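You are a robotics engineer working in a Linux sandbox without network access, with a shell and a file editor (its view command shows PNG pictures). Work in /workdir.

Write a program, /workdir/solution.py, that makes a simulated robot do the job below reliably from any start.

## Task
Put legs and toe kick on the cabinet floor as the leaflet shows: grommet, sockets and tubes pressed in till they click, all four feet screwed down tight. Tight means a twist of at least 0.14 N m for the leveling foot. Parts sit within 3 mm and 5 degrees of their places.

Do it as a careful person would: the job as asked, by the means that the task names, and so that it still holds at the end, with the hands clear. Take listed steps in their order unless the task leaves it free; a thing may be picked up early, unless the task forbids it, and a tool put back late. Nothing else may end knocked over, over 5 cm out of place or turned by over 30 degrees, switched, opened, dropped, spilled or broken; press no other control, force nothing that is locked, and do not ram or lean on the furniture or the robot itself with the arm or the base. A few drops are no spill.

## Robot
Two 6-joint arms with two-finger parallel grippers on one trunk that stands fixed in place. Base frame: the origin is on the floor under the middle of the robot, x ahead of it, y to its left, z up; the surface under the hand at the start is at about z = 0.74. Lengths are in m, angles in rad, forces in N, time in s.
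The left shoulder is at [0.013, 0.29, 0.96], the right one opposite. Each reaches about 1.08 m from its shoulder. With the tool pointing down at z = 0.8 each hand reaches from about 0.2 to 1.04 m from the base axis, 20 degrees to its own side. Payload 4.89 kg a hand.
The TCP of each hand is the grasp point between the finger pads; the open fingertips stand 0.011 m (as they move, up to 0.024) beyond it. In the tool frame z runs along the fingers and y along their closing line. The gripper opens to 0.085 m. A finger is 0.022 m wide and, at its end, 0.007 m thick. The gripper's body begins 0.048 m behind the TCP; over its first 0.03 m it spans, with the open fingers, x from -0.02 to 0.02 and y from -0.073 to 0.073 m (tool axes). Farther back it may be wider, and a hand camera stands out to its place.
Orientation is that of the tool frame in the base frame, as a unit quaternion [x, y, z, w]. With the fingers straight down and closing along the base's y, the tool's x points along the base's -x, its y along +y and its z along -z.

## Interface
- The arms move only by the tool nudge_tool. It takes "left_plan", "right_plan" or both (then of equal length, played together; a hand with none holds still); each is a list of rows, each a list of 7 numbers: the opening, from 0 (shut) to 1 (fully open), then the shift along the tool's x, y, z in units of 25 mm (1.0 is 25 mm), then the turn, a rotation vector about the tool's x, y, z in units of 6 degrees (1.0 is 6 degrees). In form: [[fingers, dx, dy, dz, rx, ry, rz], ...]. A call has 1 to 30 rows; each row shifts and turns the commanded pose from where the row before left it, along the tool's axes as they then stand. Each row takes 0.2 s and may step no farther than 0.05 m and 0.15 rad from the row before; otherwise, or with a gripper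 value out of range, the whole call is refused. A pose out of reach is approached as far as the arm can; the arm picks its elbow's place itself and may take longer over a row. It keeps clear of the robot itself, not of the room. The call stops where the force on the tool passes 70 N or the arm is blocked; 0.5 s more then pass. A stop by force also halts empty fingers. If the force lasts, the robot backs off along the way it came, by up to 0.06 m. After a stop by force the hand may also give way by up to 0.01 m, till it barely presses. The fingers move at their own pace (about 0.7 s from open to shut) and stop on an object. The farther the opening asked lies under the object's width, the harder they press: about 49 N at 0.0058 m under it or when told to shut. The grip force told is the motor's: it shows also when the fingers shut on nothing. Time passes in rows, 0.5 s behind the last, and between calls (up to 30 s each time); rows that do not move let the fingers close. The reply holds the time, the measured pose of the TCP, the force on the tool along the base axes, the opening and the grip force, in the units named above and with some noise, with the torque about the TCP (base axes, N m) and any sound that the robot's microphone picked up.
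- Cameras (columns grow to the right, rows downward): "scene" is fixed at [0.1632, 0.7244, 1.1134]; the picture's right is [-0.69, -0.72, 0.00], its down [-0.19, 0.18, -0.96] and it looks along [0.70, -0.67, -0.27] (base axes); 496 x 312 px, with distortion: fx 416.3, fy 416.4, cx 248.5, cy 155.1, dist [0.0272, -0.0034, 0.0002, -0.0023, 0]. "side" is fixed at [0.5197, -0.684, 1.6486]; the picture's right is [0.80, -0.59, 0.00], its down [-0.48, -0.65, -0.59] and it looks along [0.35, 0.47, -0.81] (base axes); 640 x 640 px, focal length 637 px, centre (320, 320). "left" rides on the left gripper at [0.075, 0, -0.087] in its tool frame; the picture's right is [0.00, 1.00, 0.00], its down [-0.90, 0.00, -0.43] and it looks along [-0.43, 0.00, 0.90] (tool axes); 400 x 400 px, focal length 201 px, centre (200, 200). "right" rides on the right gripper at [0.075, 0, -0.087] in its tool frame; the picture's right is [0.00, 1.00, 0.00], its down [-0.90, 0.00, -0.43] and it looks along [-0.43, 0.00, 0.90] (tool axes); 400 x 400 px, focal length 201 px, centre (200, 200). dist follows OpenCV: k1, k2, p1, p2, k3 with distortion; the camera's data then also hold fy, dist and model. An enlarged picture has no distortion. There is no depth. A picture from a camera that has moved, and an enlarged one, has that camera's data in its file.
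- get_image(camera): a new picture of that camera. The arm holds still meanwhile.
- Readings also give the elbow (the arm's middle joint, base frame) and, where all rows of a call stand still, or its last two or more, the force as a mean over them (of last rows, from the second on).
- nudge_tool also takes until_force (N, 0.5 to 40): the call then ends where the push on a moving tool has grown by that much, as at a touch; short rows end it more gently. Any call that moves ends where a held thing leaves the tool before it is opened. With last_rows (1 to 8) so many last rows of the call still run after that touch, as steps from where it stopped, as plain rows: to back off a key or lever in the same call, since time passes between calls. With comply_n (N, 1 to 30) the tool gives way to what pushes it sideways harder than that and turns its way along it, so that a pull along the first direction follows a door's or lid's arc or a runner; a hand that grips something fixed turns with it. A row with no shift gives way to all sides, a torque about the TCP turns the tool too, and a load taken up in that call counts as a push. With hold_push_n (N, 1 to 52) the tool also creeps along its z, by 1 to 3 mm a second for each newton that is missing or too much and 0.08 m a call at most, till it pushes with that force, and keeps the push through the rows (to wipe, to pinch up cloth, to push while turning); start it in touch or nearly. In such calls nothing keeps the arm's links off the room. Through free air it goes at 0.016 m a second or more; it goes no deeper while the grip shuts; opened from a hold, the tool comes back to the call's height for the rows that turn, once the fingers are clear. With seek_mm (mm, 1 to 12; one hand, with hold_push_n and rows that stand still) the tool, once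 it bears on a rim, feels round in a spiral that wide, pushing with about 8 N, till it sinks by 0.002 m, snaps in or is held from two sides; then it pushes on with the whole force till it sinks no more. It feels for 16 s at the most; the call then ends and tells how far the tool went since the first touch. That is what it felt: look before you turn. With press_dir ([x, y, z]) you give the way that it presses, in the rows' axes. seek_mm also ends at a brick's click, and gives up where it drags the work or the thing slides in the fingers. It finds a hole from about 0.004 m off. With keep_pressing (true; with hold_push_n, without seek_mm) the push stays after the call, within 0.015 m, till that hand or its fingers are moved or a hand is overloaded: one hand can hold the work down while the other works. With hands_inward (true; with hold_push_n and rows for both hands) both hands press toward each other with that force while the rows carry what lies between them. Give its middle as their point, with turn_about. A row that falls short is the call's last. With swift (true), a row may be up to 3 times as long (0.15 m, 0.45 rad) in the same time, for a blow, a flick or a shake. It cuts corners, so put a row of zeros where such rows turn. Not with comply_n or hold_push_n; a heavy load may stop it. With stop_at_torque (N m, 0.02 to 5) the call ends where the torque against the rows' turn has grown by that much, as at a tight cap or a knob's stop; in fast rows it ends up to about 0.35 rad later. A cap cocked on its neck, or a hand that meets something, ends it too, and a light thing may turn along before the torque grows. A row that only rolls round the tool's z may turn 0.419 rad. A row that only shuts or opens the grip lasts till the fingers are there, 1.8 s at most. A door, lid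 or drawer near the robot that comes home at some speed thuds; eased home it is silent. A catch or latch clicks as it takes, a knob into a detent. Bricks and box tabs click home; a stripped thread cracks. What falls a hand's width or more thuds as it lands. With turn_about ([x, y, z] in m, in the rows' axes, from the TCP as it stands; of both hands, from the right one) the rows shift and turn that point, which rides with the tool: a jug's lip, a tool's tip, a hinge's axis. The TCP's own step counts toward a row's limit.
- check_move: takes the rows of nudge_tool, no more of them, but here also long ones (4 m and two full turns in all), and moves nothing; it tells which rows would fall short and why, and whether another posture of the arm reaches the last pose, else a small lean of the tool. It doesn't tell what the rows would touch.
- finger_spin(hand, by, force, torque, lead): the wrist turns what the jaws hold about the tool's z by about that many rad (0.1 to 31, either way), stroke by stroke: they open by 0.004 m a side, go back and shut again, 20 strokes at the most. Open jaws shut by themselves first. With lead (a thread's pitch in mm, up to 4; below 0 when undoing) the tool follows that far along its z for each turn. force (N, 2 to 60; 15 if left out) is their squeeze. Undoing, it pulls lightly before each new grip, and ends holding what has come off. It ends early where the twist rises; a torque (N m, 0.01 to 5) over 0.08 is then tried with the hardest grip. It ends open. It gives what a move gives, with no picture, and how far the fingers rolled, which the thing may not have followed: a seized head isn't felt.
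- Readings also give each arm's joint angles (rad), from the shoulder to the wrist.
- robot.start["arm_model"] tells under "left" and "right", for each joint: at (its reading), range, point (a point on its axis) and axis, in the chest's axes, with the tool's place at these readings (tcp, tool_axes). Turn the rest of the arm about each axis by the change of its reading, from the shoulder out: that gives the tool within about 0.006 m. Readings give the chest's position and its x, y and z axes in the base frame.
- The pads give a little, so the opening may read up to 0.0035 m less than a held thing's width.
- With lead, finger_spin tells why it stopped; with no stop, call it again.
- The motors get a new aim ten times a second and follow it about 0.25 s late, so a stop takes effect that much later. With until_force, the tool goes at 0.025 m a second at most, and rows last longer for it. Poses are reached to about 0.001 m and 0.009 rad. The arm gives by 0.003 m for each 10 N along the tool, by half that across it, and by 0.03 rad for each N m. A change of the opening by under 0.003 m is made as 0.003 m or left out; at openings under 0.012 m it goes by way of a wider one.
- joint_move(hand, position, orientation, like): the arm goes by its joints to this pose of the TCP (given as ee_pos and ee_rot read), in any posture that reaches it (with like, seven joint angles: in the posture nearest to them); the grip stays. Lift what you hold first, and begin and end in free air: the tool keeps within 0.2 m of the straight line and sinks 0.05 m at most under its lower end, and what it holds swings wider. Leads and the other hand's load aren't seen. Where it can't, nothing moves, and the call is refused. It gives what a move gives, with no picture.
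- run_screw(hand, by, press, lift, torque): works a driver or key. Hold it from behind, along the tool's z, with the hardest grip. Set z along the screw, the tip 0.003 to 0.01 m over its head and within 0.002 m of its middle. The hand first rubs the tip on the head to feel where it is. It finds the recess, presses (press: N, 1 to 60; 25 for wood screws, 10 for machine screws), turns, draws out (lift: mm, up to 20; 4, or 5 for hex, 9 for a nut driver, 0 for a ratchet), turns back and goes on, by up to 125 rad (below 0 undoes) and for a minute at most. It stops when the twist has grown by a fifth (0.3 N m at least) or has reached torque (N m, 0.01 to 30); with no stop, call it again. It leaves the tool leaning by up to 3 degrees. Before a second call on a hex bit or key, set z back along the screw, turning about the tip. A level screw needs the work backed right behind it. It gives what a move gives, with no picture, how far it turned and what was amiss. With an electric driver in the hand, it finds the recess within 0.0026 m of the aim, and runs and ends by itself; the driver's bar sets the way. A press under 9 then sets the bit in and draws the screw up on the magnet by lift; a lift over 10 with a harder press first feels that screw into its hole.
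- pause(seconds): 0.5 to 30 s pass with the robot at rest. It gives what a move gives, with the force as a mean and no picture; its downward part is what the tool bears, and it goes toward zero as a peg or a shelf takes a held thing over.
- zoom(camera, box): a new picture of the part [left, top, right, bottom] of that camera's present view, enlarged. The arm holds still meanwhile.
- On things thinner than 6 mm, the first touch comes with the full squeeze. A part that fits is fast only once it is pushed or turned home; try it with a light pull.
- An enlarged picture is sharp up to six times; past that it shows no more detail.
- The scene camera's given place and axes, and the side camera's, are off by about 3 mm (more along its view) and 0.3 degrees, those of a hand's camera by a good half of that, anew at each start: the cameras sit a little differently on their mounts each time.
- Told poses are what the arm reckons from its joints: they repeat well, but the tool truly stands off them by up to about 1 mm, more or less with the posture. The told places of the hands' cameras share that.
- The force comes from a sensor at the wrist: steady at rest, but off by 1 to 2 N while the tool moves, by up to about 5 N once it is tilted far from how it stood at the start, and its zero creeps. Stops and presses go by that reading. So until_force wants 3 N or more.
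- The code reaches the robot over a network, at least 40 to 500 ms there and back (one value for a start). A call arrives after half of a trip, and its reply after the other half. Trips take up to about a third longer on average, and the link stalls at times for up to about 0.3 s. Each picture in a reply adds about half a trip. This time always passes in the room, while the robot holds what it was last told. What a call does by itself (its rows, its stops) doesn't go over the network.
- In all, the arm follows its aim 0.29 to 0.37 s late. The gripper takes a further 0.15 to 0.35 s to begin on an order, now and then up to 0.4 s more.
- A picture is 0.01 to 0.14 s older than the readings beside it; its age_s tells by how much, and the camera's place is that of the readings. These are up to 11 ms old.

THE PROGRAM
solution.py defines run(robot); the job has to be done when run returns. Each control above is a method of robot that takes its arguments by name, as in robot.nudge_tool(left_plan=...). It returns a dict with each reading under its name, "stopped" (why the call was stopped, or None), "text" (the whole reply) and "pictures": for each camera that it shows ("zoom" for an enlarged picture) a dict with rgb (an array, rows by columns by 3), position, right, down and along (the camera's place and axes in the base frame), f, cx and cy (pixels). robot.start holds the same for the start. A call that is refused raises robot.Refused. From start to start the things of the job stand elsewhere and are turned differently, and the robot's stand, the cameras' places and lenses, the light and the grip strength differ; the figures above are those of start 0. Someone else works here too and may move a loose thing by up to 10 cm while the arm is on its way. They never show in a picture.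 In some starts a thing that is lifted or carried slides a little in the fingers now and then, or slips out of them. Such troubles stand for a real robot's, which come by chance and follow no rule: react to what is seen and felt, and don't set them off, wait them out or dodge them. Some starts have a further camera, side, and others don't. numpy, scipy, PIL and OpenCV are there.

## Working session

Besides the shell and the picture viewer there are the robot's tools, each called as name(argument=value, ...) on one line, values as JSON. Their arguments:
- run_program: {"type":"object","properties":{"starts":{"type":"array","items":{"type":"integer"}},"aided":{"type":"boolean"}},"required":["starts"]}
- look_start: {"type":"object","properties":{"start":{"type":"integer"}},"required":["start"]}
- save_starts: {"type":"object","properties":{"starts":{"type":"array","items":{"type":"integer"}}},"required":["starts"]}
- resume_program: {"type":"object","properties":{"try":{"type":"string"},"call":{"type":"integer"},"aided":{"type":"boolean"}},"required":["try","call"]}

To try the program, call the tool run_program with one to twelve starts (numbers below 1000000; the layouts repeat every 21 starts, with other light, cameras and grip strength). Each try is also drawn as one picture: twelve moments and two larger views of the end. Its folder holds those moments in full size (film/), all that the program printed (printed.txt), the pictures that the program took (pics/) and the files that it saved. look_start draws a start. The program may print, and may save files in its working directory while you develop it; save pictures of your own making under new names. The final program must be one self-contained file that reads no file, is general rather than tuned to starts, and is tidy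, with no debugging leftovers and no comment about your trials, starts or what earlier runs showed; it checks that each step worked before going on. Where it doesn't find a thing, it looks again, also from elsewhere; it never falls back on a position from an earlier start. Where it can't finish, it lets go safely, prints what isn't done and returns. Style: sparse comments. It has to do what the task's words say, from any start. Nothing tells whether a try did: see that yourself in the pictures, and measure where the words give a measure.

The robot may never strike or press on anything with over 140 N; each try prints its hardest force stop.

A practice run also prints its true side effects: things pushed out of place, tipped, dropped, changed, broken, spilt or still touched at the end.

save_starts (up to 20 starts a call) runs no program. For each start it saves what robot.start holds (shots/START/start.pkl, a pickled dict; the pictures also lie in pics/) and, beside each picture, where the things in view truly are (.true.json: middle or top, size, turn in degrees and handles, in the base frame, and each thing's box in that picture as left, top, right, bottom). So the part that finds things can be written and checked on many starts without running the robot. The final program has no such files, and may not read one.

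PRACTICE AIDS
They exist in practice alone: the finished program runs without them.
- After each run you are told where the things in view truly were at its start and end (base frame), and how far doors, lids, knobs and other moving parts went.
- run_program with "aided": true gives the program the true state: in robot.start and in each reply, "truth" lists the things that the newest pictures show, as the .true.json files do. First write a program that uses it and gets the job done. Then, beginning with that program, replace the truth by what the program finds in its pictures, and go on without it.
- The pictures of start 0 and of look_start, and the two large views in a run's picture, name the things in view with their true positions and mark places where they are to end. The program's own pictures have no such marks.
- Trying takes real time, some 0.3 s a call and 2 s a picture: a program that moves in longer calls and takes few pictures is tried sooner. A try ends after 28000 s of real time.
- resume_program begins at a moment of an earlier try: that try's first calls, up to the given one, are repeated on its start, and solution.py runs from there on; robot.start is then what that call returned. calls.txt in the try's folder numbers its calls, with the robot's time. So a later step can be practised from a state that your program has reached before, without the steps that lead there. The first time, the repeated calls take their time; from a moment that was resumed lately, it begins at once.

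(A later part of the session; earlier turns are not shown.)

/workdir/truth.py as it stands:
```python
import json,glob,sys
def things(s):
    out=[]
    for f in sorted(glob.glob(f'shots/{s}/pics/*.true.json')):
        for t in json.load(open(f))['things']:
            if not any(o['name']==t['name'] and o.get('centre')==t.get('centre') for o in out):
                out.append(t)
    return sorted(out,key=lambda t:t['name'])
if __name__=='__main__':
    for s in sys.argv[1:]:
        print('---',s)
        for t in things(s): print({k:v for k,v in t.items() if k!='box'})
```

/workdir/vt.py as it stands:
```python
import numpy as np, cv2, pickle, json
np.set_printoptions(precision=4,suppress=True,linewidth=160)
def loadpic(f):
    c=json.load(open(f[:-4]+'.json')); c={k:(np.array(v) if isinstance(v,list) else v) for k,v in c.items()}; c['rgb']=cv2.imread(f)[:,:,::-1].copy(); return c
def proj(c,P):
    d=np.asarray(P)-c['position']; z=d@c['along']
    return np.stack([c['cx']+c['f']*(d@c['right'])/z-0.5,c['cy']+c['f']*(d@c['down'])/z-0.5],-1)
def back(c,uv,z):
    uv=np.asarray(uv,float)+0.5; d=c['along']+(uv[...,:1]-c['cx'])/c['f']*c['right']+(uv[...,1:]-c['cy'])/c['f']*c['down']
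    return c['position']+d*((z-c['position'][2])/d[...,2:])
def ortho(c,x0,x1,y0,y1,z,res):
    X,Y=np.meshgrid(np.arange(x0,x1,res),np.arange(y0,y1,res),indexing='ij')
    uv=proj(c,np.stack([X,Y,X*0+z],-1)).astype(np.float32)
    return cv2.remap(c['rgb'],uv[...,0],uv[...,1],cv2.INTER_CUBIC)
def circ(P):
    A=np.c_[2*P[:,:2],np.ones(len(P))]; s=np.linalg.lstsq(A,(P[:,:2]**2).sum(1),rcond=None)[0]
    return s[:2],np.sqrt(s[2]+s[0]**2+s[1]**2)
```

View /workdir/view/a.png

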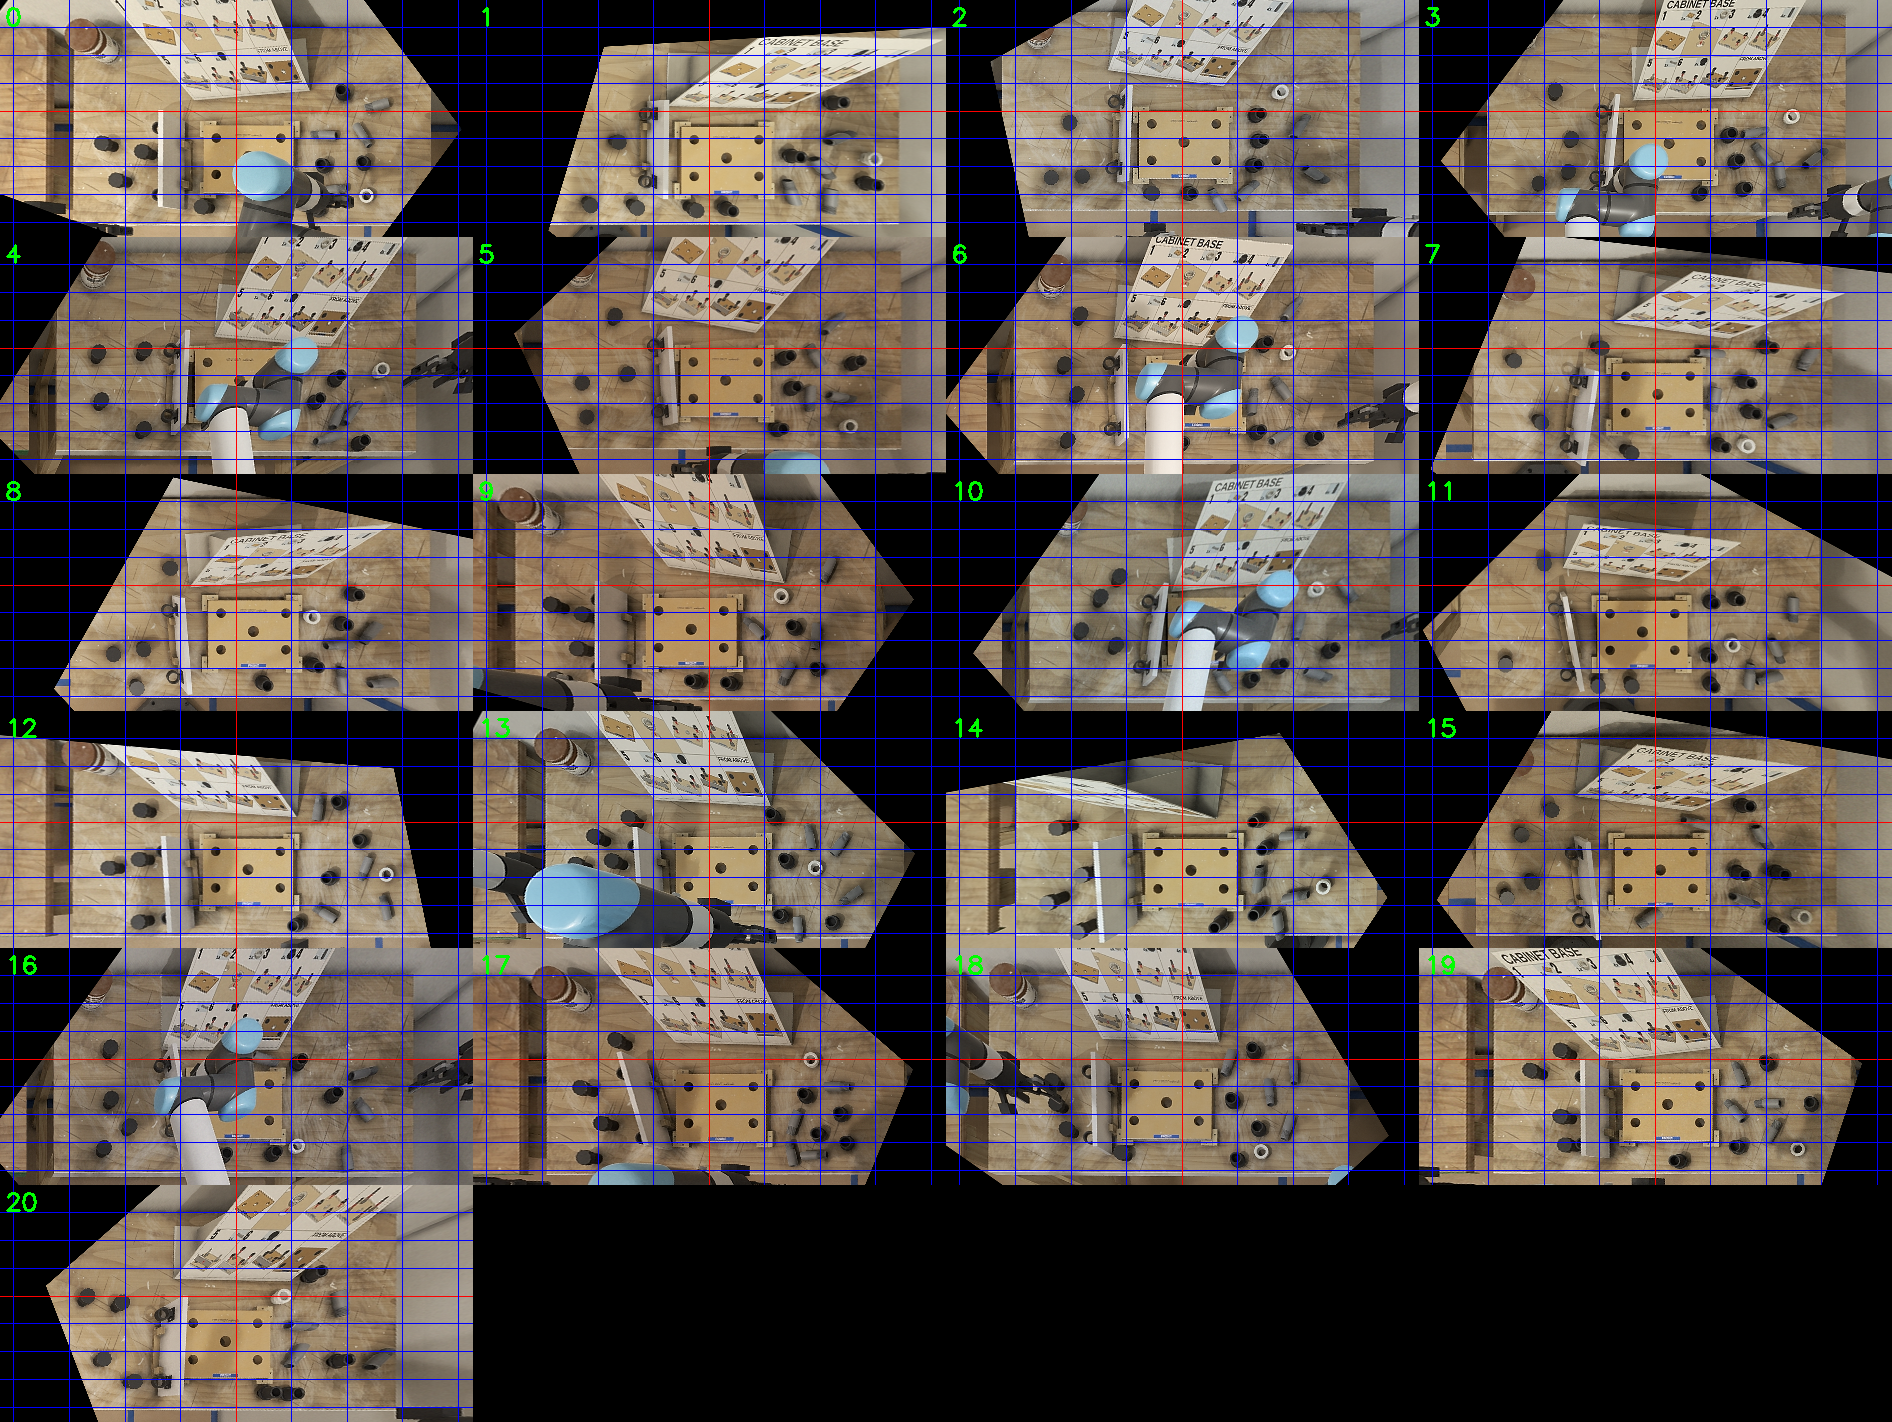

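```bash
cd /workdir; mkdir -p src; cat > src/a_kin.py <<'EOF'
"""Fits the grommet, sockets, tubes, toe kick and feet to the cabinet floor, using the hand cameras."""
import itertools

import cv2
import numpy as np
from scipy import ndimage
from scipy.optimize import least_squares
from scipy.spatial.transform import Rotation

X, Y, Z = np.eye(3)
DEG = np.pi / 180
TABLE = 0.74
FULL_OPEN = 0.085
TOOL_DOWN = np.diag([-1.0, 1.0, -1.0])


class Trouble(Exception):
    """A step did not work; it may be tried again."""


# ---------------------------------------------------------------- geometry

def norm(v):
    return float(np.linalg.norm(v))


def unit(v):
    return v / np.maximum(np.linalg.norm(v, axis=-1, keepdims=True), 1e-12)


def cross(a, b):
    return np.array([a[1] * b[2] - a[2] * b[1], a[2] * b[0] - a[0] * b[2], a[0] * b[1] - a[1] * b[0]])


def turn(rotvec):
    return cv2.Rodrigues(np.asarray(rotvec, float))[0]


def rotvec(R):
    return Rotation.from_matrix(R).as_rotvec()


def pose(p, R=None):
    T = np.eye(4)
    T[:3, 3] = p
    if R is not None:
        T[:3, :3] = R
    return T


def inverse(T):
    return pose(-T[:3, :3].T @ T[:3, 3], T[:3, :3].T)


def carry(T, points):
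    return np.asarray(points) @ T[:3, :3].T + T[:3, 3]


def shifted(T, by):
    return pose(T[:3, 3] + by, T[:3, :3])


def turned_about(T, point, by):
    R = turn(by)
    return pose(point + R @ (T[:3, 3] - point), R @ T[:3, :3])


def gap(A, B):
    return norm(A[:3, 3] - B[:3, 3]), norm(rotvec(A[:3, :3].T @ B[:3, :3]))


def aimed(yaw, lean=0.0):
    """Tool axes pointing down, leant toward the heading yaw."""
    return turn(Z * yaw) @ turn(-Y * lean) @ TOOL_DOWN


def standing(p, axis):
    """A frame at p with z along axis and y level."""
    y = cross(Z, axis)
    y = unit(y) if norm(y) > 1e-6 else Y
    return pose(p, np.column_stack([cross(y, axis), y, axis]))


def between(A, B, step=0.04, swing=0.13):
    shift, angle = gap(A, B)
    n = int(max(1, np.ceil(shift / step), np.ceil(angle / swing)))
    w = rotvec(A[:3, :3].T @ B[:3, :3])
    return [pose(A[:3, 3] + (B[:3, 3] - A[:3, 3]) * k / n, A[:3, :3] @ turn(w * k / n)) for k in range(1, n + 1)]


class Kinematics:
    """Closed-form model of one arm, in its elbow-up, wrist-out posture. The left arm mirrors the right."""

    def __init__(self, model, chest):
        point, axis = np.array(model["point"]), np.array(model["axis"])
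        self.mirror = np.array([1, -np.sign(point[0][1]), 1])
        self.base = point[0] + chest
        self.upper = norm(cross(point[3] - point[1], axis[1]))
        self.fore = norm(cross(point[4] - point[3], axis[1]))
        self.offset = abs((point[5] - point[0]) @ axis[1])
        self.wrist = abs((point[6] - point[5]) @ axis[5])
        self.tool = abs((model["tcp"] - point[5]) @ axis[6])
        self.low, self.high = np.delete(model["range"], 2, axis=0).T + [[0.08], [-0.08]]
        self.low[4], self.high[4] = 0.4, np.pi - 0.4

    def solve(self, T):
        x, z = T[:3, 0] * self.mirror, T[:3, 2] * self.mirror
        w = (T[:3, 3] - self.base) * self.mirror - self.tool * z
        q1 = np.arctan2(w[1], w[0]) - np.arcsin(min(1, self.offset / np.hypot(w[0], w[1])))
        out, side = np.array([np.cos(q1), np.sin(q1), 0]), np.array([-np.sin(q1), np.cos(q1), 0])
        u = unit(cross(z, side))
        r, h = (w - self.wrist * u) @ out, w[2] - self.wrist * u[2]
        bend = (r * r + h * h - self.upper ** 2 - self.fore ** 2) / (2 * self.upper * self.fore)
        if abs(bend) > 1:
            return None
        q3 = np.arccos(bend)
        q2 = np.arctan2(r, h) - np.arctan2(self.fore * np.sin(q3), self.upper + self.fore * bend)
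        q = np.array([q1, q2, q3, q2 + q3 + np.arctan2(u[2], u @ out), np.arccos(np.clip(z @ side, -1, 1)),
                      np.arctan2(x @ cross(u, z), -x @ u)])
        return q if np.all((q > self.low) & (q < self.high)) else None

    def chain(self, q):
        out, side = np.array([np.cos(q[0]), np.sin(q[0]), 0]), np.array([-np.sin(q[0]), np.cos(q[0]), 0])
        elbow = self.upper * (np.sin(q[1]) * out + np.cos(q[1]) * Z)
        first = elbow + self.fore * (np.sin(q[1] + q[2]) * out + np.cos(q[1] + q[2]) * Z)
        pitch = q[3] - q[1] - q[2]
        u = np.cos(pitch) * out + np.sin(pitch) * Z
        second = first + self.offset * side
        z = np.cos(q[4]) * side + np.sin(q[4]) * cross(side, u)
        x = np.sin(q[5]) * cross(u, z) - np.cos(q[5]) * u
        joints = np.array([elbow, first, second, second + self.wrist * u]) * self.mirror + self.base
        return joints, x * self.mirror, z * self.mirror

    def forward(self, q):
        joints, x, z = self.chain(q)
        return pose(joints[3] + self.tool * z, np.column_stack([x, cross(z, x), z]))

    def balls(self, q):
        elbow, first, second, third = self.chain(q)[0]
        fore = first + np.linspace(0.1, 1, 8)[:, None] * (elbow - first)
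        across = first + np.linspace(-0.25, 1, 5)[:, None] * (second - first)
        along = second + np.array([[-0.15], [0.4], [1.0]]) * (third - second)
        return np.vstack([fore, across, along]), np.r_[np.full(6, 0.045), 0.06, 0.065, np.full(8, 0.047)]
EOF
python3 -c "
exec(open('src/a_kin.py').read())
import pickle
np.set_printoptions(precision=4,suppress=True,linewidth=160)
d=pickle.load(open('shots/0/start.pkl','rb'))
K={h:Kinematics(d['arm_model'][h],d['chest position']) for h in ('left','right')}
print(vars(K['left']))
for run in ('004','005','007'):
  for e in pickle.load(open(f'runs/{run}_start0/log.pkl','rb')):
    h=e['cam']
    if h not in K: continue
    r=e['read']; c=e['pic']; R=Rotation.from_quat(r[h+'_ee_rot']).as_matrix(); T=pose(r[h+'_ee_pos'],R); q=np.delete(r[h+'_joint angles'],2)
    s=K[h].solve(T)
    print(h,T[:3,3],'tool',R.T@(c['position']-T[:3,3]),'base',(c['position']-carry(T,[0.075,0,-0.0872]))*1000,R.T@c['along'],'fk',((K[h].forward(q)-T)[:3,3]*1000).round(1),None if s is None else abs(s-q).max().round(3))
"
```

```text
{'mirror': array([ 1., -1.,  1.]), 'base': array([0.06  , 0.4201, 0.9601]), 'upper': 0.42502413195620836, 'fore': 0.39201584105500903, 'offset': np.float64(0.13393383), 'wrist': np.float64(0.09997910999999997), 'tool': np.float64(0.24204277999999999), 'low': array([-2.8871, -1.5781,  0.1149, -1.0719,  0.4   , -2.9743]), 'high': array([2.8871, 1.8748, 2.7823, 4.6848, 2.7416, 2.9743])}
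right [ 0.85   -0.05    0.9688] tool [ 0.0752 -0.0009 -0.0877] base [-0.1745 -0.9     0.5502] [-0.4304  0.0004  0.9026] fk [-0.4  0.1 -0.1] 0.001
right [ 0.8004 -0.0488  0.9694] tool [ 0.0747 -0.0008 -0.0875] base [ 0.175  -0.775   0.3999] [-0.4304  0.0006  0.9026] fk [-0.2  0.1  0.3] 0.001
right [ 0.8243 -0.0502  0.85  ] tool [ 0.0749 -0.0007 -0.0884] base [ 0.1255 -0.7255  1.1503] [-0.4313 -0.0003  0.9022] fk [-0.2 -0.5 -0.2] 0.001
right [ 0.8243 -0.0502  0.85  ] tool [ 0.0749 -0.0008 -0.0885] base [ 0.1255 -0.8255  1.2503] [-0.4317 -0.0003  0.902 ] fk [-0.2 -0.5 -0.2] 0.001
right [ 0.7605 -0.1653  0.8208] tool [ 0.0748 -0.0006 -0.0879] base [ 0.1742 -0.6515  0.6509] [-0.4293 -0.0011  0.9032] fk [-0.2  1.   0.9] 0.001
right [ 0.7605 -0.1653  0.8208] tool [ 0.0748 -0.0004 -0.0879] base [ 0.1742 -0.4515  0.6509] [-0.4287 -0.0017  0.9035] fk [-0.2  1.   0.9] 0.001
right [ 0.8022 -0.3163  0.9   ] tool [ 0.0751 -0.0011 -0.0879] base [-0.1    -1.0488  0.7007] [-0.4313 -0.0024  0.9022] fk [-0.1  1.   0.8] 0.002
right [ 0.8024 -0.3169  0.8301] tool [ 0.0751 -0.0008 -0.0876] base [-0.0494 -0.7747  0.4009] [-0.4311  0.0004  0.9023] fk [-0.2 -0.6  0.8] 0.002
right [ 0.8018 -0.3168  0.7791] tool [ 0.0748 -0.0007 -0.0877] base [ 0.1742 -0.7515  0.4509] [-0.4302 -0.0003  0.9028] fk [ 0.  -0.7  0.5] 0.001
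right [ 0.8019 -0.3168  0.8987] tool [ 0.0751 -0.0009 -0.0881] base [-0.0745 -0.8745  0.9503] [-0.4312  0.0003  0.9021] fk [ 0.1 -0.7  0.2] 0.001
left [0.5983 0.0004 1.0296] tool [ 0.0752 -0.0002 -0.0865] base [-0.2493 -0.5784 -0.495 ] [-0.4305  0.0008  0.9026] fk [ 0.2  0.1 -0.6] 0.001
left [0.5983 0.0004 1.0296] tool [ 0.0752 -0.0002 -0.0865] base [-0.2493 -0.5784 -0.495 ] [-0.4307  0.0008  0.9025] fk [ 0.2  0.1 -0.6] 0.001
left [0.8    0.2498 0.9995] tool [ 0.0757 -0.0005 -0.0863] base [-0.7252 -0.526  -0.9464] [-0.4323 -0.0017  0.9017] fk [-0.3 -0.3 -0.3] 0.002
left [0.7602 0.2493 0.8801] tool [ 0.0754 -0.0004 -0.0869] base [-0.3518 -0.4238 -0.2993] [-0.4298 -0.0007  0.9029] fk [0.3 0.5 0.9] 0.002
left [0.7602 0.2493 0.8801] tool [ 0.0754 -0.0005 -0.0869] base [-0.3518 -0.5238 -0.2993] [-0.4298 -0.0007  0.903 ] fk [0.3 0.5 0.9] 0.002
left [0.8006 0.4504 0.8992] tool [ 0.075  -0.0001 -0.0866] base [-0.1304 -0.3348 -0.5007] [-0.431   0.0007  0.9024] fk [ 0.3  0.1 -0.3] 0.001
left [0.8006 0.4504 0.8992] tool [ 0.0749 -0.0001 -0.0865] base [-0.1304 -0.4348 -0.5007] [-0.4307  0.001   0.9025] fk [ 0.3  0.1 -0.3] 0.001
left [0.8006 0.4504 0.8992] tool [ 0.0748 -0.0001 -0.0865] base [-0.1304 -0.5348 -0.5007] [-0.4305  0.0011  0.9027] fk [ 0.3  0.1 -0.3] 0.001
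right [ 0.6945 -0.4712  0.8601] tool [ 0.0747 -0.0009 -0.0878] base [ 0.3255 -0.9255  0.5503] [-0.4305 -0.0006  0.9025] fk [ 0.2 -0.3  0.3] 0.002
left [ 0.6005 -0.0008  1.0301] tool [ 0.0751 -0.0004 -0.0865] base [-0.3955 -0.616  -0.4289] [-0.4308  0.0018  0.9024] fk [0.  0.1 0.4] 0.001
left [0.5991 0.2001 1.1501] tool [ 0.0755 -0.0005 -0.0867] base [-0.5159 -0.2744 -0.6453] [-0.4317 -0.0009  0.902 ] fk [0.  0.7 0.4] 0.003
left [0.5993 0.1999 1.1498] tool [ 0.0751 -0.0007 -0.0869] base [-0.72   -0.2161 -0.2294] [-0.4296 -0.      0.903 ] fk [-0.7  0.   0.5] 0.003
right [ 0.8326 -0.0501  0.7974] tool [ 0.0749 -0.0009 -0.0877] base [ 0.1255 -0.8982  0.553 ] [-0.4309 -0.0007  0.9024] fk [ 0.2 -0.3 -0.1] 0.0
right [ 0.8321 -0.0503  0.8461] tool [ 0.0749 -0.0005 -0.088 ] base [ 0.1    -0.4768  0.8016] [-0.4292 -0.0016  0.9031] fk [0.  0.1 0.7] 0.003
right [0.768  0.0645 0.8032] tool [ 0.0749 -0.0005 -0.0878] base [ 0.1    -0.5256  0.6002] [-0.4313 -0.001   0.9022] fk [-0.2 -0.4 -0.7] 0.002
right [0.7664 0.0648 0.8523] tool [ 0.075  -0.     -0.0879] base [ 0.0238 -0.0233  0.6526] [-0.4301 -0.0008  0.9028] fk [ 0.3 -0.6  0.4] 0.002
right [ 0.7186 -0.3562  0.9047] tool [ 0.0745  0.0003 -0.0876] base [ 0.3969 -0.4733  0.3887] [-0.4341  0.0004  0.9009] fk [0.3 0.1 0.3] 0.001
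right [ 0.7255 -0.4265  0.8266] tool [ 0.0743 -0.0001 -0.0882] base [ 0.0589 -1.2072  0.217 ] [-0.4303 -0.0004  0.9027] fk [-0.4  0.1 -0.3] 0.002
right [ 0.7187 -0.3672  0.8858] tool [ 0.0748 -0.0001 -0.0883] base [-0.031  -0.926   0.6015] [-0.43    0.0007  0.9029] fk [-0.3 -0.5 -0.1] 0.002
left [0.6003 0.03   1.0204] tool [ 0.0755 -0.0006 -0.0868] base [-0.5886 -0.1975 -0.5961] [-0.4323  0.001   0.9018] fk [-0.2  0.1  1. ] 0.002
right [0.7593 0.0595 0.8461] tool [ 0.0748 -0.0008 -0.088 ] base [ 0.0558 -0.8619  0.7091] [-0.4296  0.0012  0.903 ] fk [ 0.3 -0.8 -0.4] 0.002
right [0.7586 0.0596 0.8164] tool [ 0.0749 -0.0008 -0.0876] base [ 0.1617 -0.8558  0.3571] [-0.4304  0.0011  0.9027] fk [ 0.9 -0.6 -1.3] 0.002
left [0.6519 0.1028 0.8565] tool [ 0.0753 -0.0009 -0.0865] base [-0.2752 -0.8735 -0.6478] [-0.43    0.0003  0.9029] fk [0.8 0.3 0. ] 0.002
left [0.6515 0.1036 0.9761] tool [ 0.0754 -0.0007 -0.0867] base [-0.4259 -0.6502 -0.5498] [-0.4306 -0.0004  0.9025] fk [-0.   0.3  0.7] 0.001
right [ 0.5994 -0.0008  1.0312] tool [ 0.075 -0.    -0.088] base [ 0.0074 -0.7165  0.3538] [-0.4306  0.0014  0.9026] fk [-0.2 -0.1  0.5] 0.001
right [0.5994 0.0307 0.9696] tool [ 0.0749 -0.0007 -0.0879] base [ 0.6993 -0.7506  0.1256] [-0.4312  0.0045  0.9022] fk [-0.   0.4  0.7] None
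```

```bash
cd /workdir; python3 -c "
from vt import *
from truth import things
ims=[]
for s in list(range(23))+[42,1000,1001]:
    d=pickle.load(open(f'shots/{s}/start.pkl','rb')); c=d['pictures']['right']; T=things(s)
    im=cv2.GaussianBlur(c['rgb'].astype(np.float32),(0,0),0.7)+4
    tint=np.log(im[...,2]/im[...,0]); lum=np.log(im.mean(2))
    v,u=np.mgrid[:400,:400]; P=back(c,np.stack([u,v],-1),0.74)
    m=(P[...,0]>0.65)&(P[...,0]<1.0)&(P[...,1]>-0.6)&(P[...,1]<-0.25)&(v<228)
    if m.sum()<100: continue
    t0,l0=np.median(tint[m]),np.median(lum[m])
    out=[]
    for n,off in (('leg tube',[0,0,0.005]),('leg socket',[0,0,0.01]),('pipe grommet',[-0.02,0,0.011])):
        for t in T:
            if t['name']==n:
                a,b=proj(c,np.array(t['centre'])+off).round().astype(int)
                if 0<a<400 and 0<b<228: out.append('%s %.2f %.2f'%(n[4:7],tint[b,a]-t0,lum[b,a]-l0)); break
    print(s,'wood %.2f %d'%(t0,np.exp(l0)),'p99 %.2f'%(np.percentile(tint[m],85)-t0),out)
    if s in (0,2,5,7,9,10,15,16):
        ims.append(np.vstack([c['rgb'][80:340,:,::-1],cv2.applyColorMap(np.clip((tint-t0+0.2)/0.8*255,0,255).astype(np.uint8),cv2.COLORMAP_JET)[80:340]]))
cv2.imwrite('view/a.png',np.vstack([np.hstack(ims[i*4:i*4+4]) for i in range(2)]))
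"
```

```text
0 wood -0.29 162 p99 0.09 ['tub 0.22 -0.02', 'soc 0.19 -1.14', ' gr 0.22 0.33']
1 wood -0.31 138 p99 0.15 ['tub 0.24 0.04', 'soc 0.25 -1.74', ' gr 0.23 0.39']
2 wood -0.23 157 p99 0.06 ['tub 0.23 0.00', 'soc 0.21 -1.46']
3 wood -0.37 174 p99 0.05 []
4 wood -0.29 145 p99 0.16 ['tub 0.27 0.19', 'soc 0.26 -1.27']
5 wood -0.42 136 p99 0.07 ['soc 0.26 -1.36', ' gr 0.24 0.12']
6 wood -0.35 167 p99 0.12 ['tub 0.25 0.01', 'soc 0.22 -1.43']
7 wood -0.35 151 p99 0.07 ['tub 0.22 -0.08', 'soc 0.20 -1.22', ' gr 0.26 0.37']
8 wood -0.42 136 p99 0.10 ['tub 0.26 0.10', 'soc 0.20 -1.45']
9 wood -0.46 123 p99 0.12 ['tub 0.29 0.05', 'soc 0.28 -1.30']
10 wood -0.29 122 p99 0.09 ['tub 0.24 -0.09', 'soc 0.11 -1.52']
11 wood -0.37 150 p99 0.17 ['tub 0.26 0.06', 'soc 0.25 -1.38']
12 wood -0.29 186 p99 0.10 ['tub 0.24 0.02', 'soc 0.19 -1.52', ' gr 0.26 0.30']
13 wood -0.26 133 p99 0.08 ['tub 0.25 0.08', 'soc 0.18 -1.50']
14 wood -0.33 137 p99 0.14 ['tub 0.24 -0.06', 'soc 0.23 -1.12', ' gr 0.25 0.37']
15 wood -0.40 119 p99 0.16 ['tub 0.25 -0.08', 'soc 0.24 -1.56', ' gr 0.23 0.29']
16 wood -0.28 156 p99 0.06 ['tub 0.27 -0.04', 'soc 0.29 -1.62', ' gr 0.23 0.36']
17 wood -0.38 123 p99 0.24 ['tub 0.26 0.14']
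19 wood -0.36 135 p99 0.10 ['soc 0.20 -1.35', ' gr 0.24 0.45']
20 wood -0.32 178 p99 0.08 ['soc 0.25 -1.44']
21 wood -0.23 140 p99 0.09 ['tub 0.25 0.02', 'soc 0.23 -1.17', ' gr 0.23 0.45']
22 wood -0.27 142 p99 0.12 ['tub 0.22 0.02', 'soc 0.22 -2.84']
42 wood -0.35 136 p99 0.08 ['tub 0.26 0.01', 'soc 0.23 -1.19', ' gr 0.25 0.42']
1000 wood -0.26 147 p99 0.11 ['tub 0.26 0.13', 'soc 0.24 -1.43']
1001 wood -0.34 124 p99 0.15 ['tub 0.26 0.02', 'soc 0.25 -1.37', ' gr 0.25 0.40']
```

View /workdir/view/a.png

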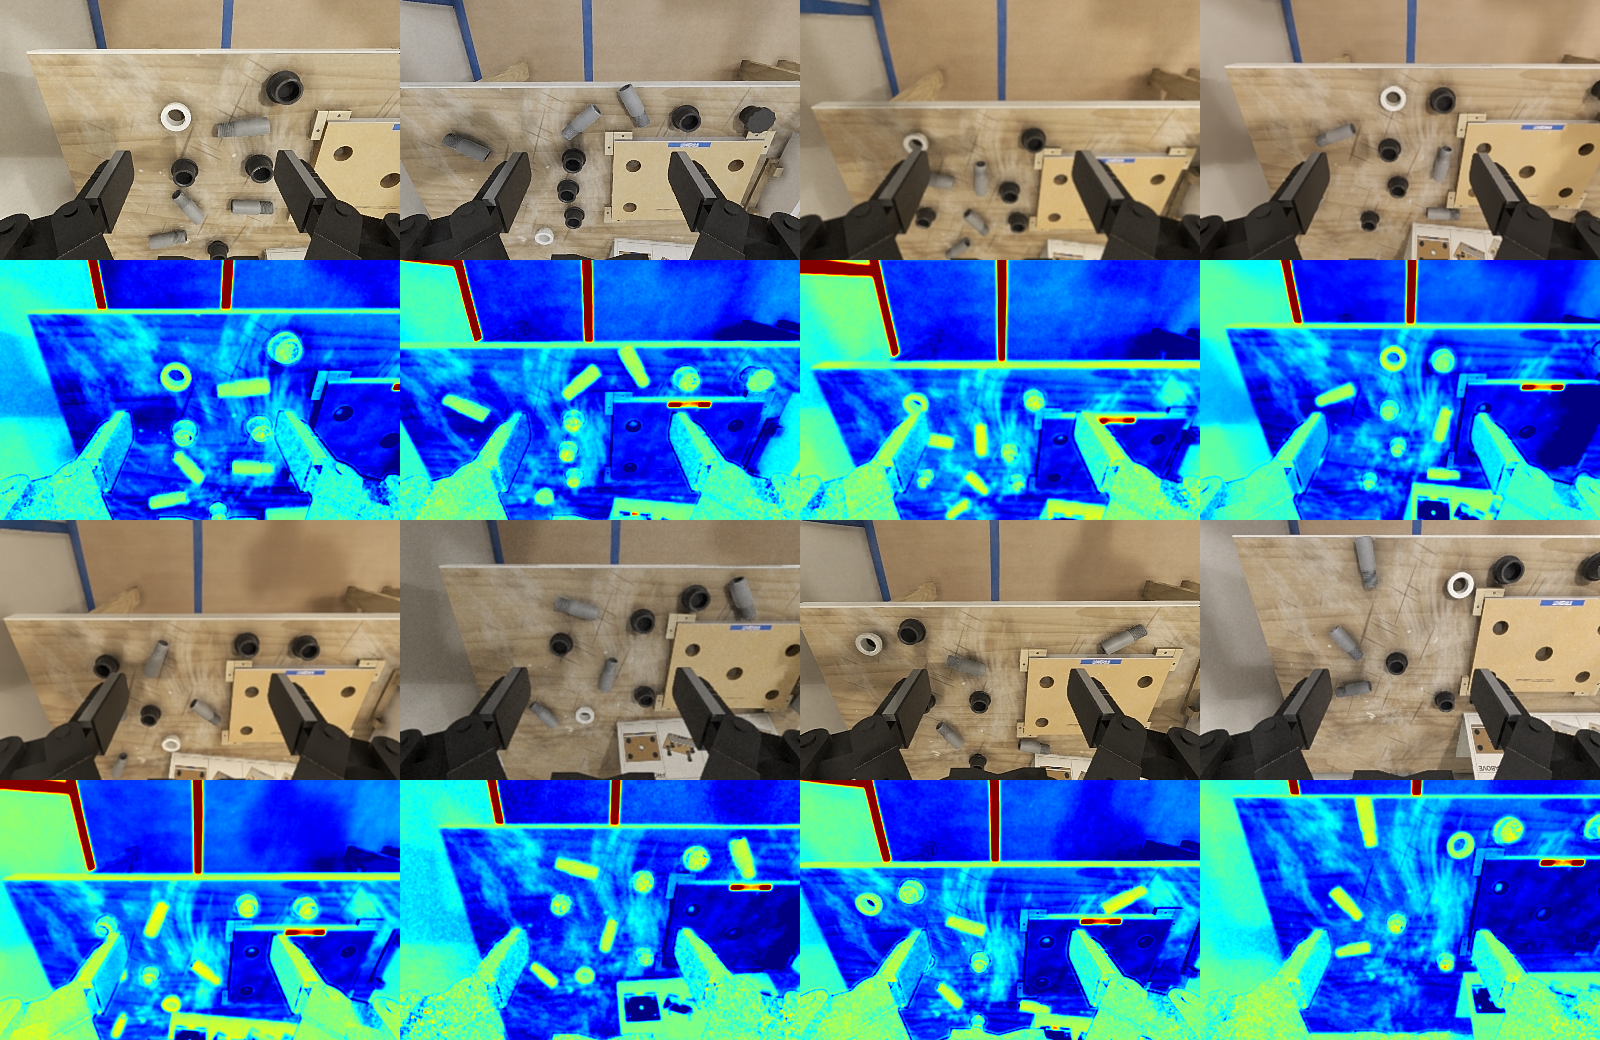

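```bash
cd /workdir; cat > src/b_shapes.py <<'EOF'


# ---------------------------------------------------------------- the parts and the hand

def circle(centre, radius, count=48):
    a = np.linspace(0, 2 * np.pi, count, endpoint=False)
    out = np.column_stack([np.cos(a), np.sin(a), 0 * a])
    return centre + radius * out, np.cross(Z, out)


def line(a, b, spacing=0.003):
    points = np.linspace(a, b, max(4, int(norm(b - a) / spacing)))[1:-1]
    return points, np.tile(unit(b - a), (len(points), 1))


def corners(*spans):
    return np.array(list(itertools.product(*spans)), float)


class Round:
    """A turned part, from its profile of (radius, height) in mm. Its frame has z up as it is fitted."""

    def __init__(self, name, tone, profile, rims, width, grip_at, lowest, steepest):
        self.name, self.tone = name, tone
        self.profile, self.rims = np.array(profile) / 1000, np.array(rims) / 1000
        self.radius, self.height = self.profile.max(axis=0)
        self.width, self.grip_at, self.lowest, self.steepest = width, grip_at, lowest, steepest * DEG
        self.middle = Z * self.height / 2
        self.section = np.zeros((400, 120), np.uint8)
        cv2.fillPoly(self.section, [np.round((self.profile * 4000 + [-0.5, 3.5]) * 16).astype(np.int32)], 1, shift=4)
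        self.hull = np.vstack([circle(Z * h, r, 16)[0] for r, h in self.rims])

    def inside(self, p):
        column = np.minimum(np.hypot(p[..., 0], p[..., 1]) * 4000, 119).astype(int)
        return self.section[np.clip(p[..., 2] * 4000 + 4, 0, 399).astype(int), column] > 0

    def edges(self, eye):
        found = [circle(Z * h, r) for r, h in self.rims]
        for (r0, h0), (r1, h1) in zip(self.profile, self.profile[1:]):
            if r0 == r1 and h1 - h0 > 0.008 and norm(eye[:2]) > r0:
                for side in (-1, 1):
                    a = np.arctan2(eye[1], eye[0]) + side * np.arccos(r0 / norm(eye[:2]))
                    foot = r0 * np.array([np.cos(a), np.sin(a), 0])
                    found.append(line(foot + Z * h0, foot + Z * h1, 0.002))
        points, tangents = map(np.vstack, zip(*found))
        return points, tangents, np.full(len(points), self.tone)


class Kick:
    """The toe kick. Its frame lies under the board's middle, with y toward the rings."""
    name, tone = "toe kick", 1
    length, width, height = 0.32, 0.016, 0.075
    rings = np.array([[-0.115, 0.039, 0], [0.115, 0.039, 0]])
    bore, rim, ring_low, ring_high = 0.0165, 0.021, 0.032, 0.044
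    grip_at, lowest, steepest = 0.062, 0.03, 30 * DEG
    middle = Z * 0.062
    hull = np.vstack([corners(np.linspace(-0.16, 0.16, 17), (-0.008, 0.008), (0, 0.075)),
                      circle(rings[0] + Z * ring_low, rim, 12)[0], circle(rings[1] + Z * ring_low, rim, 12)[0]])

    def inside(self, p):
        x, y, z = np.abs(p[..., 0]), p[..., 1], p[..., 2]
        r = np.hypot(x - self.rings[1, 0], y - self.rings[1, 1])
        board = (x < self.length / 2) & (np.abs(y) < self.width / 2) & (z > 0) & (z < self.height)
        stem = (np.abs(x - self.rings[1, 0]) < 0.009) & (y > 0) & (y < self.rings[1, 1])
        return board | ((r > self.bore) & ((r < self.rim) | stem) & (z > self.ring_low) & (z < self.ring_high))

    def edges(self, eye):
        a, b, c, d = corners((-self.length / 2, self.length / 2), (-self.width / 2, self.width / 2), [self.height])
        board = [line(a, c, 0.006), line(b, d, 0.006), line(a, b, 0.002), line(c, d, 0.002)]
        rings = [circle(p + Z * h, r, 36) for p in self.rings for r in (self.bore, self.rim)
                 for h in (self.ring_low, self.ring_high)]
        points, tangents = map(np.vstack, zip(*board, *rings))
        return points, tangents, np.where(points[:, 2] > self.ring_high + 0.001, 1, -1)


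class Hole:
    tone, middle = -1, np.zeros(3)

    def __init__(self, radius):
        self.radius = radius

    def inside(self, p):
        return (np.hypot(p[..., 0], p[..., 1]) < self.radius) & (np.abs(p[..., 2]) < 0.0015)

    def edges(self, eye):
        return *circle(np.zeros(3), self.radius), np.full(48, self.tone)


GROMMET = Round("grommet", 1, [(15, 0), (18, 0), (19.6, 2), (19.6, 12), (25, 12), (25, 22), (17, 22), (15, 20)],
                [(15, 0), (18, 0), (19.6, 2), (25, 12), (25, 22), (15, 20)], 0.050, 0.019, 0.0135, 15)
SOCKET = Round("socket", -1, [(0, 0), (15, 0), (17.1, 2.2), (17.1, 12), (27, 12), (27, 17), (21, 17), (21, 39),
                              (17.3, 39), (15.3, 37), (15.3, 17), (0, 17)],
               [(15, 0), (17.1, 2.2), (27, 12), (27, 17), (21, 39), (15.3, 37)], 0.042, 0.032, 0.019, 45)
TUBE = Round("tube", 0, [(11, 0), (14, 0), (15, 1.5), (15, 57), (13, 61), (13, 86), (12, 88), (10, 88)],
             [(11, 0), (14.5, 0.5), (15, 57), (12.5, 87.5), (10, 88)], 0.030, 0.044, 0.027, 55)
FOOT = Round("foot", -1, [(14, 2), (16, 0), (20, 0), (20, 24), (26, 24), (26, 36), (0, 36), (0, 24), (14, 24)],
             [(14, 2), (20, 0), (26, 24), (26, 36)], 0.053, 0.030, 0.014, 50)
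KICK = Kick()

PANEL_THICKNESS = 0.018
HOLES = np.array([[0, 0, 0], [0.065, 0.115, 0], [0.065, -0.115, 0], [-0.065, 0.115, 0], [-0.065, -0.115, 0]])
HOLE_SHAPES = [Hole(0.020)] + [Hole(0.0175)] * 4
CAMERA_MOUNT = pose([0.075, 0, -0.087], np.column_stack([Y, unit(-0.9026 * X - 0.4305 * Z),
                                                          unit(0.9026 * Z - 0.4305 * X)]))


def fingertip(opening):
    """How far the fingertips stand beyond the TCP."""
    return np.sqrt(0.0571 ** 2 - (opening / 2 - 0.0049) ** 2) - 0.032


def hand_blocks(opening):
    """Convex pieces that cover the gripper as its camera sees it."""
    y, tip = opening / 2, fingertip(opening)
    finger = corners((-0.012, 0.012), (y - 0.0005, y + 0.015), (tip - 0.04, tip + 0.001))
    links = np.vstack([corners((-0.02, 0.02), (y + 0.001, y + 0.03), [tip - 0.04]),
                       corners((-0.02, 0.02), (0.006, 0.075), [-0.07])])
    palm = corners((-0.02, 0.022), (-0.03, 0.03), (-0.085, -0.048))
    return [finger, links, finger * [1, -1, 1], links * [1, -1, 1], palm]


def hand_balls(opening):
    """The hand as balls, for keeping it clear of things."""
    y, tip = opening / 2, fingertip(opening)
    side = np.vstack([corners((-0.008, 0, 0.008), (y + 0.002, y + 0.005), tip - np.array([0.003, 0.012, 0.024]), [0.003]),
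                      corners([0], [y + 0.006], tip - np.array([0.018, 0.03]), [0.011]),
                      [[0, y + 0.016, tip - 0.052, 0.022], [0, y / 2 + 0.033, -0.066, 0.024], [0, 0.02, -0.07, 0.024]]])
    body = [[0, 0, -z, 0.043] for z in (0.1, 0.13, 0.165, 0.2)] + [[0, 0, -0.28, 0.047]]
    fittings = [[0.08, 0, -0.096, 0.024], [0.055, 0, -0.112, 0.012], [-0.043, 0, -0.108, 0.028]]
    balls = np.vstack([side, side * [1, -1, 1, 1], body, fittings])
    return balls[:, :3], balls[:, 3]
EOF
cat > src/c_view.py <<'EOF'


# ---------------------------------------------------------------- seeing

def sample(image, uv):
    flat = np.float32(uv).reshape(-1, uv.shape[-2], 2)
    values = cv2.remap(image, flat, None, cv2.INTER_LINEAR, borderMode=cv2.BORDER_REPLICATE)
    return values.reshape(uv.shape[:-1] + image.shape[2:])


def ramp(values, zero, one):
    return np.clip((values - zero) / (one - zero), 0, 1).astype(np.float32)


class View:
    """One picture of a hand camera."""

    def __init__(self, picture, correction, opening):
        axes = np.column_stack([picture["right"], picture["down"], picture["along"]])
        self.told = pose(picture["position"], turn(rotvec(axes)))
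        self.tool = self.told @ inverse(CAMERA_MOUNT)
        self.f, self.centre = picture["f"], np.array([picture["cx"], picture["cy"]]) - 0.5
        self.correct(correction)
        self.rgb = np.float32(picture["rgb"])
        soft = cv2.GaussianBlur(self.rgb, (0, 0), 0.7) + 4
        self.light, self.tint = np.log(soft.mean(axis=2)), np.log(soft[..., 2] / soft[..., 0])
        self.free = np.zeros(self.light.shape, np.float32)
        self.free[2:-2, 2:-2] = 1
        for block in hand_blocks(opening):
            self.blank(self.free, carry(self.tool, block), 3)
        self.slopes = {}

    def correct(self, correction):
        self.T = self.told @ correction
        self.eye = self.T[:3, 3]

    def project(self, points):
        p = (points - self.eye) @ self.T[:3, :3]
        return self.centre + self.f * p[..., :2] / np.maximum(p[..., 2:], 0.005)

    def on_level(self, uv, z):
        rays = np.concatenate([(uv - self.centre) / self.f, np.ones(uv.shape[:-1] + (1,))], axis=-1) @ self.T[:3, :3].T
        return self.eye + rays * (z - self.eye[2]) / np.minimum(rays[..., 2:], -0.05)

    def blank(self, image, points, rim=1):
        hull = cv2.convexHull(np.clip(self.project(points), -3000, 3000).round().astype(np.int32))
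        cv2.fillConvexPoly(image, hull, 0)
        cv2.polylines(image, [hull], True, 0, rim)

    def shown(self, points):
        return float(sample(self.free, self.project(points)).mean())

    def slope(self, blur):
        """Gradients of brightness and tint, scaled so that a step reads as its height."""
        if blur not in self.slopes:
            layers = []
            for image, sigma in ((self.rgb.mean(axis=2), blur), (self.tint, np.hypot(blur, 1))):
                soft = cv2.GaussianBlur(image, (0, 0), sigma) * (2.5 * np.hypot(sigma, 0.7))
                layers += np.gradient(soft)[::-1]
            self.slopes[blur] = np.dstack(layers).astype(np.float32)
        return self.slopes[blur]


class Outline:
    """The edges of a shape that a view shows, scored against the picture for small moves of the shape."""

    def __init__(self, shape, T, view):
        self.view = view
        eye = carry(inverse(T), view.eye)
        points, tangents, tones = shape.edges(eye)
        sight = unit(eye - points)
        across = unit(np.cross(sight, tangents))
        march = np.r_[-0.06:-0.01:0.003, -0.01:0.012:0.001, 0.012:0.09:0.003]
        hits = [shape.inside((points + s * across)[:, None] + march[:, None] * sight[:, None]) for s in (-5e-4, 5e-4)]
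        hidden = np.logical_and(*[h[:, march > 0.0025].any(axis=1) for h in hits])
        outward = hits[0].any(axis=1).astype(int) - hits[1].any(axis=1)
        across[outward < 0] *= -1
        self.points, self.outer, self.tones = carry(T, points[~hidden]), outward[~hidden] != 0, tones[~hidden]
        self.normals = unit(view.project(carry(T, (points + 1e-3 * across)[~hidden])) - view.project(self.points))
        self.scale = view.f / ((carry(T, shape.middle) - view.eye) @ view.T[:3, 2])
        self.seen = sample(view.free, view.project(self.points)) > 0.99

    def moved(self, moves, which):
        return self.view.project(self.points[which] @ moves[:, :3, :3].transpose(0, 2, 1) + moves[:, None, :3, 3])

    def strengths(self, moves, blur):
        g, n = sample(self.view.slope(blur), self.moved(moves, self.seen)), self.normals[self.seen]
        step, tint = (g[..., :2] * n).sum(axis=-1), (g[..., 2:] * n).sum(axis=-1)
        outer, tones = self.outer[self.seen], self.tones[self.seen]
        step = np.where(outer & (tones < 0), np.maximum(step, 0), np.abs(step))
        step = np.where(outer & (tones >= 0), 0.4 * step + 200 * np.maximum(-tint, 0), step)
        return np.log1p(step / 15) * np.where(outer, 1, 0.7)

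    def contrast(self, moves, image):
        """How much more of the image there is just inside the silhouette than just outside it."""
        which = self.seen & self.outer
        if which.sum() < 12:
            return np.zeros(len(moves))
        uv, step = self.moved(moves, which), self.normals[which] * max(1.5, 0.003 * self.scale)
        inner = 0.6 * sample(image, uv - step) + 0.4 * sample(image, uv - 2 * step)
        return (inner - sample(image, uv + step)).mean(axis=1)


def small_moves(pivot, shifts, turns, count):
    """A grid of rigid moves; shifts and turns are vectors that give each freedom's reach."""
    grid = corners(*[np.linspace(-1, 1, count)] * (len(shifts) + len(turns)))
    R = Rotation.from_rotvec(grid[:, len(shifts):] @ np.reshape(turns, (-1, 3))).as_matrix()
    moves = np.tile(np.eye(4), (len(grid), 1, 1))
    moves[:, :3, :3], moves[:, :3, 3] = R, pivot - R @ pivot + grid[:, :len(shifts)] @ np.array(shifts)
    return moves


def fit(shape, T, view, shifts, turns=(), finest=0.0001):
    """Moves a shape onto the picture's edges. Gives its pose and the mean strength of its edges there."""
    shifts, turns = np.array(shifts, float), np.array(turns, float)
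    while True:
        outline = Outline(shape, T, view)
        if outline.seen.sum() < 15:
            return T, 0.0
        step = norm(shifts[0]) / 4
        moves = small_moves(carry(T, shape.middle), shifts, turns, 9)
        scores = outline.strengths(moves, max(0.7, round(0.6 * step * outline.scale))).mean(axis=1)
        T = moves[scores.argmax()] @ T
        if step <= finest:
            return T, float(scores.max())
        shifts, turns = shifts * 0.4, turns * 0.4
EOF
cat > dv.py <<'EOF'
import glob,pickle,json
src=''.join(open(f).read() for f in sorted(glob.glob('/workdir/src/*.py')))
exec(compile(src,'solution','exec'))
np.set_printoptions(precision=4,suppress=True,linewidth=170)
def draw(view,items,k=2,gain=1.0,mask=True):
    im=np.clip(255*(view.rgb/255)**gain,0,255).astype(np.uint8)[:,:,::-1]
    im=cv2.resize(im,None,fx=k,fy=k,interpolation=cv2.INTER_CUBIC)
    if mask:
        cs,_=cv2.findContours(cv2.resize((view.free>0.5).astype(np.uint8),None,fx=k,fy=k,interpolation=cv2.INTER_NEAREST),cv2.RETR_LIST,cv2.CHAIN_APPROX_NONE); cv2.drawContours(im,cs,-1,(255,100,0),1)
    for it in items:
        shape,T=it[:2]
        o=Outline(shape,T,view)
        for p,ou in zip((view.project(o.points[o.seen])+0.5)*k-0.5,o.outer[o.seen]): cv2.circle(im,tuple((p*16).round().astype(int).tolist()),12,(0,0,255) if ou else (0,255,0),-1,cv2.LINE_AA,4)
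        if len(it)>2: cv2.putText(im,it[2],tuple(((view.project(T[:3,3]))*k+[-25,-12*k]).astype(int).tolist()),0,0.45,(255,0,255),1)
    return im
def grid(ims,cols,out='/workdir/view/a.png'):
    ims=list(ims)+[ims[0]*0]*(-len(ims)%cols)
    cv2.imwrite(out,np.vstack([np.hstack(ims[i:i+cols]) for i in range(0,len(ims),cols)]))
EOF
python3 -c "
from dv import *
import time
L={r:pickle.load(open(f'runs/{r}_start0/log.pkl','rb')) for r in ('004','005','007')}
def V(r,i):
    e=L[r][i]; return View(e['pic'],np.eye(4),e['read'][e['cam']+'_gripper_width'])
ims=[]
for r,i,sh,T,tr in [('004',7,SOCKET,pose([0.802,-0.317,0.74]),0),('005',5,GROMMET,pose([0.834,-0.05,0.746]),0),('005',9,TUBE,standing([0.717-0.044*np.cos(-83*DEG),-0.356-0.044*np.sin(-83*DEG),0.755],np.array([np.cos(-83*DEG),np.sin(-83*DEG),0])),1),('004',14,KICK,pose([0.805,0.195,0.748]),1),('004',17,FOOT,pose([0.846,0.313,0.74]),0),('004',9,SOCKET,pose([0.802,-0.317,0.86]),0)]:
    v=V(r,i); t=time.time(); T2,s=fit(sh,T,v,[X*0.006,Y*0.006],[Z*0.05] if tr else []); print(sh.name,(T2-T)[:3,3]*1000,s,time.time()-t)
    ims.append(draw(v,[(sh,T2)],1.6,0.7))
grid(ims,3)
"
```

```text
socket [-1.044  2.496  0.   ] 0.8203085885670611 0.08037161827087402
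grommet [-1.5   1.86  0.  ] 1.1484556804894464 0.045346975326538086
tube [2.2223 0.2548 0.    ] 0.9687797956413773 0.12484288215637207
toe kick [-3.636 -0.468  0.   ] 0.7714119515966658 0.07761693000793457
foot [1.596 2.808 0.   ] 0.7447314060903992 0.03351092338562012
socket [-1.164  1.86   0.   ] 1.0436004370892984 0.03764796257019043
```

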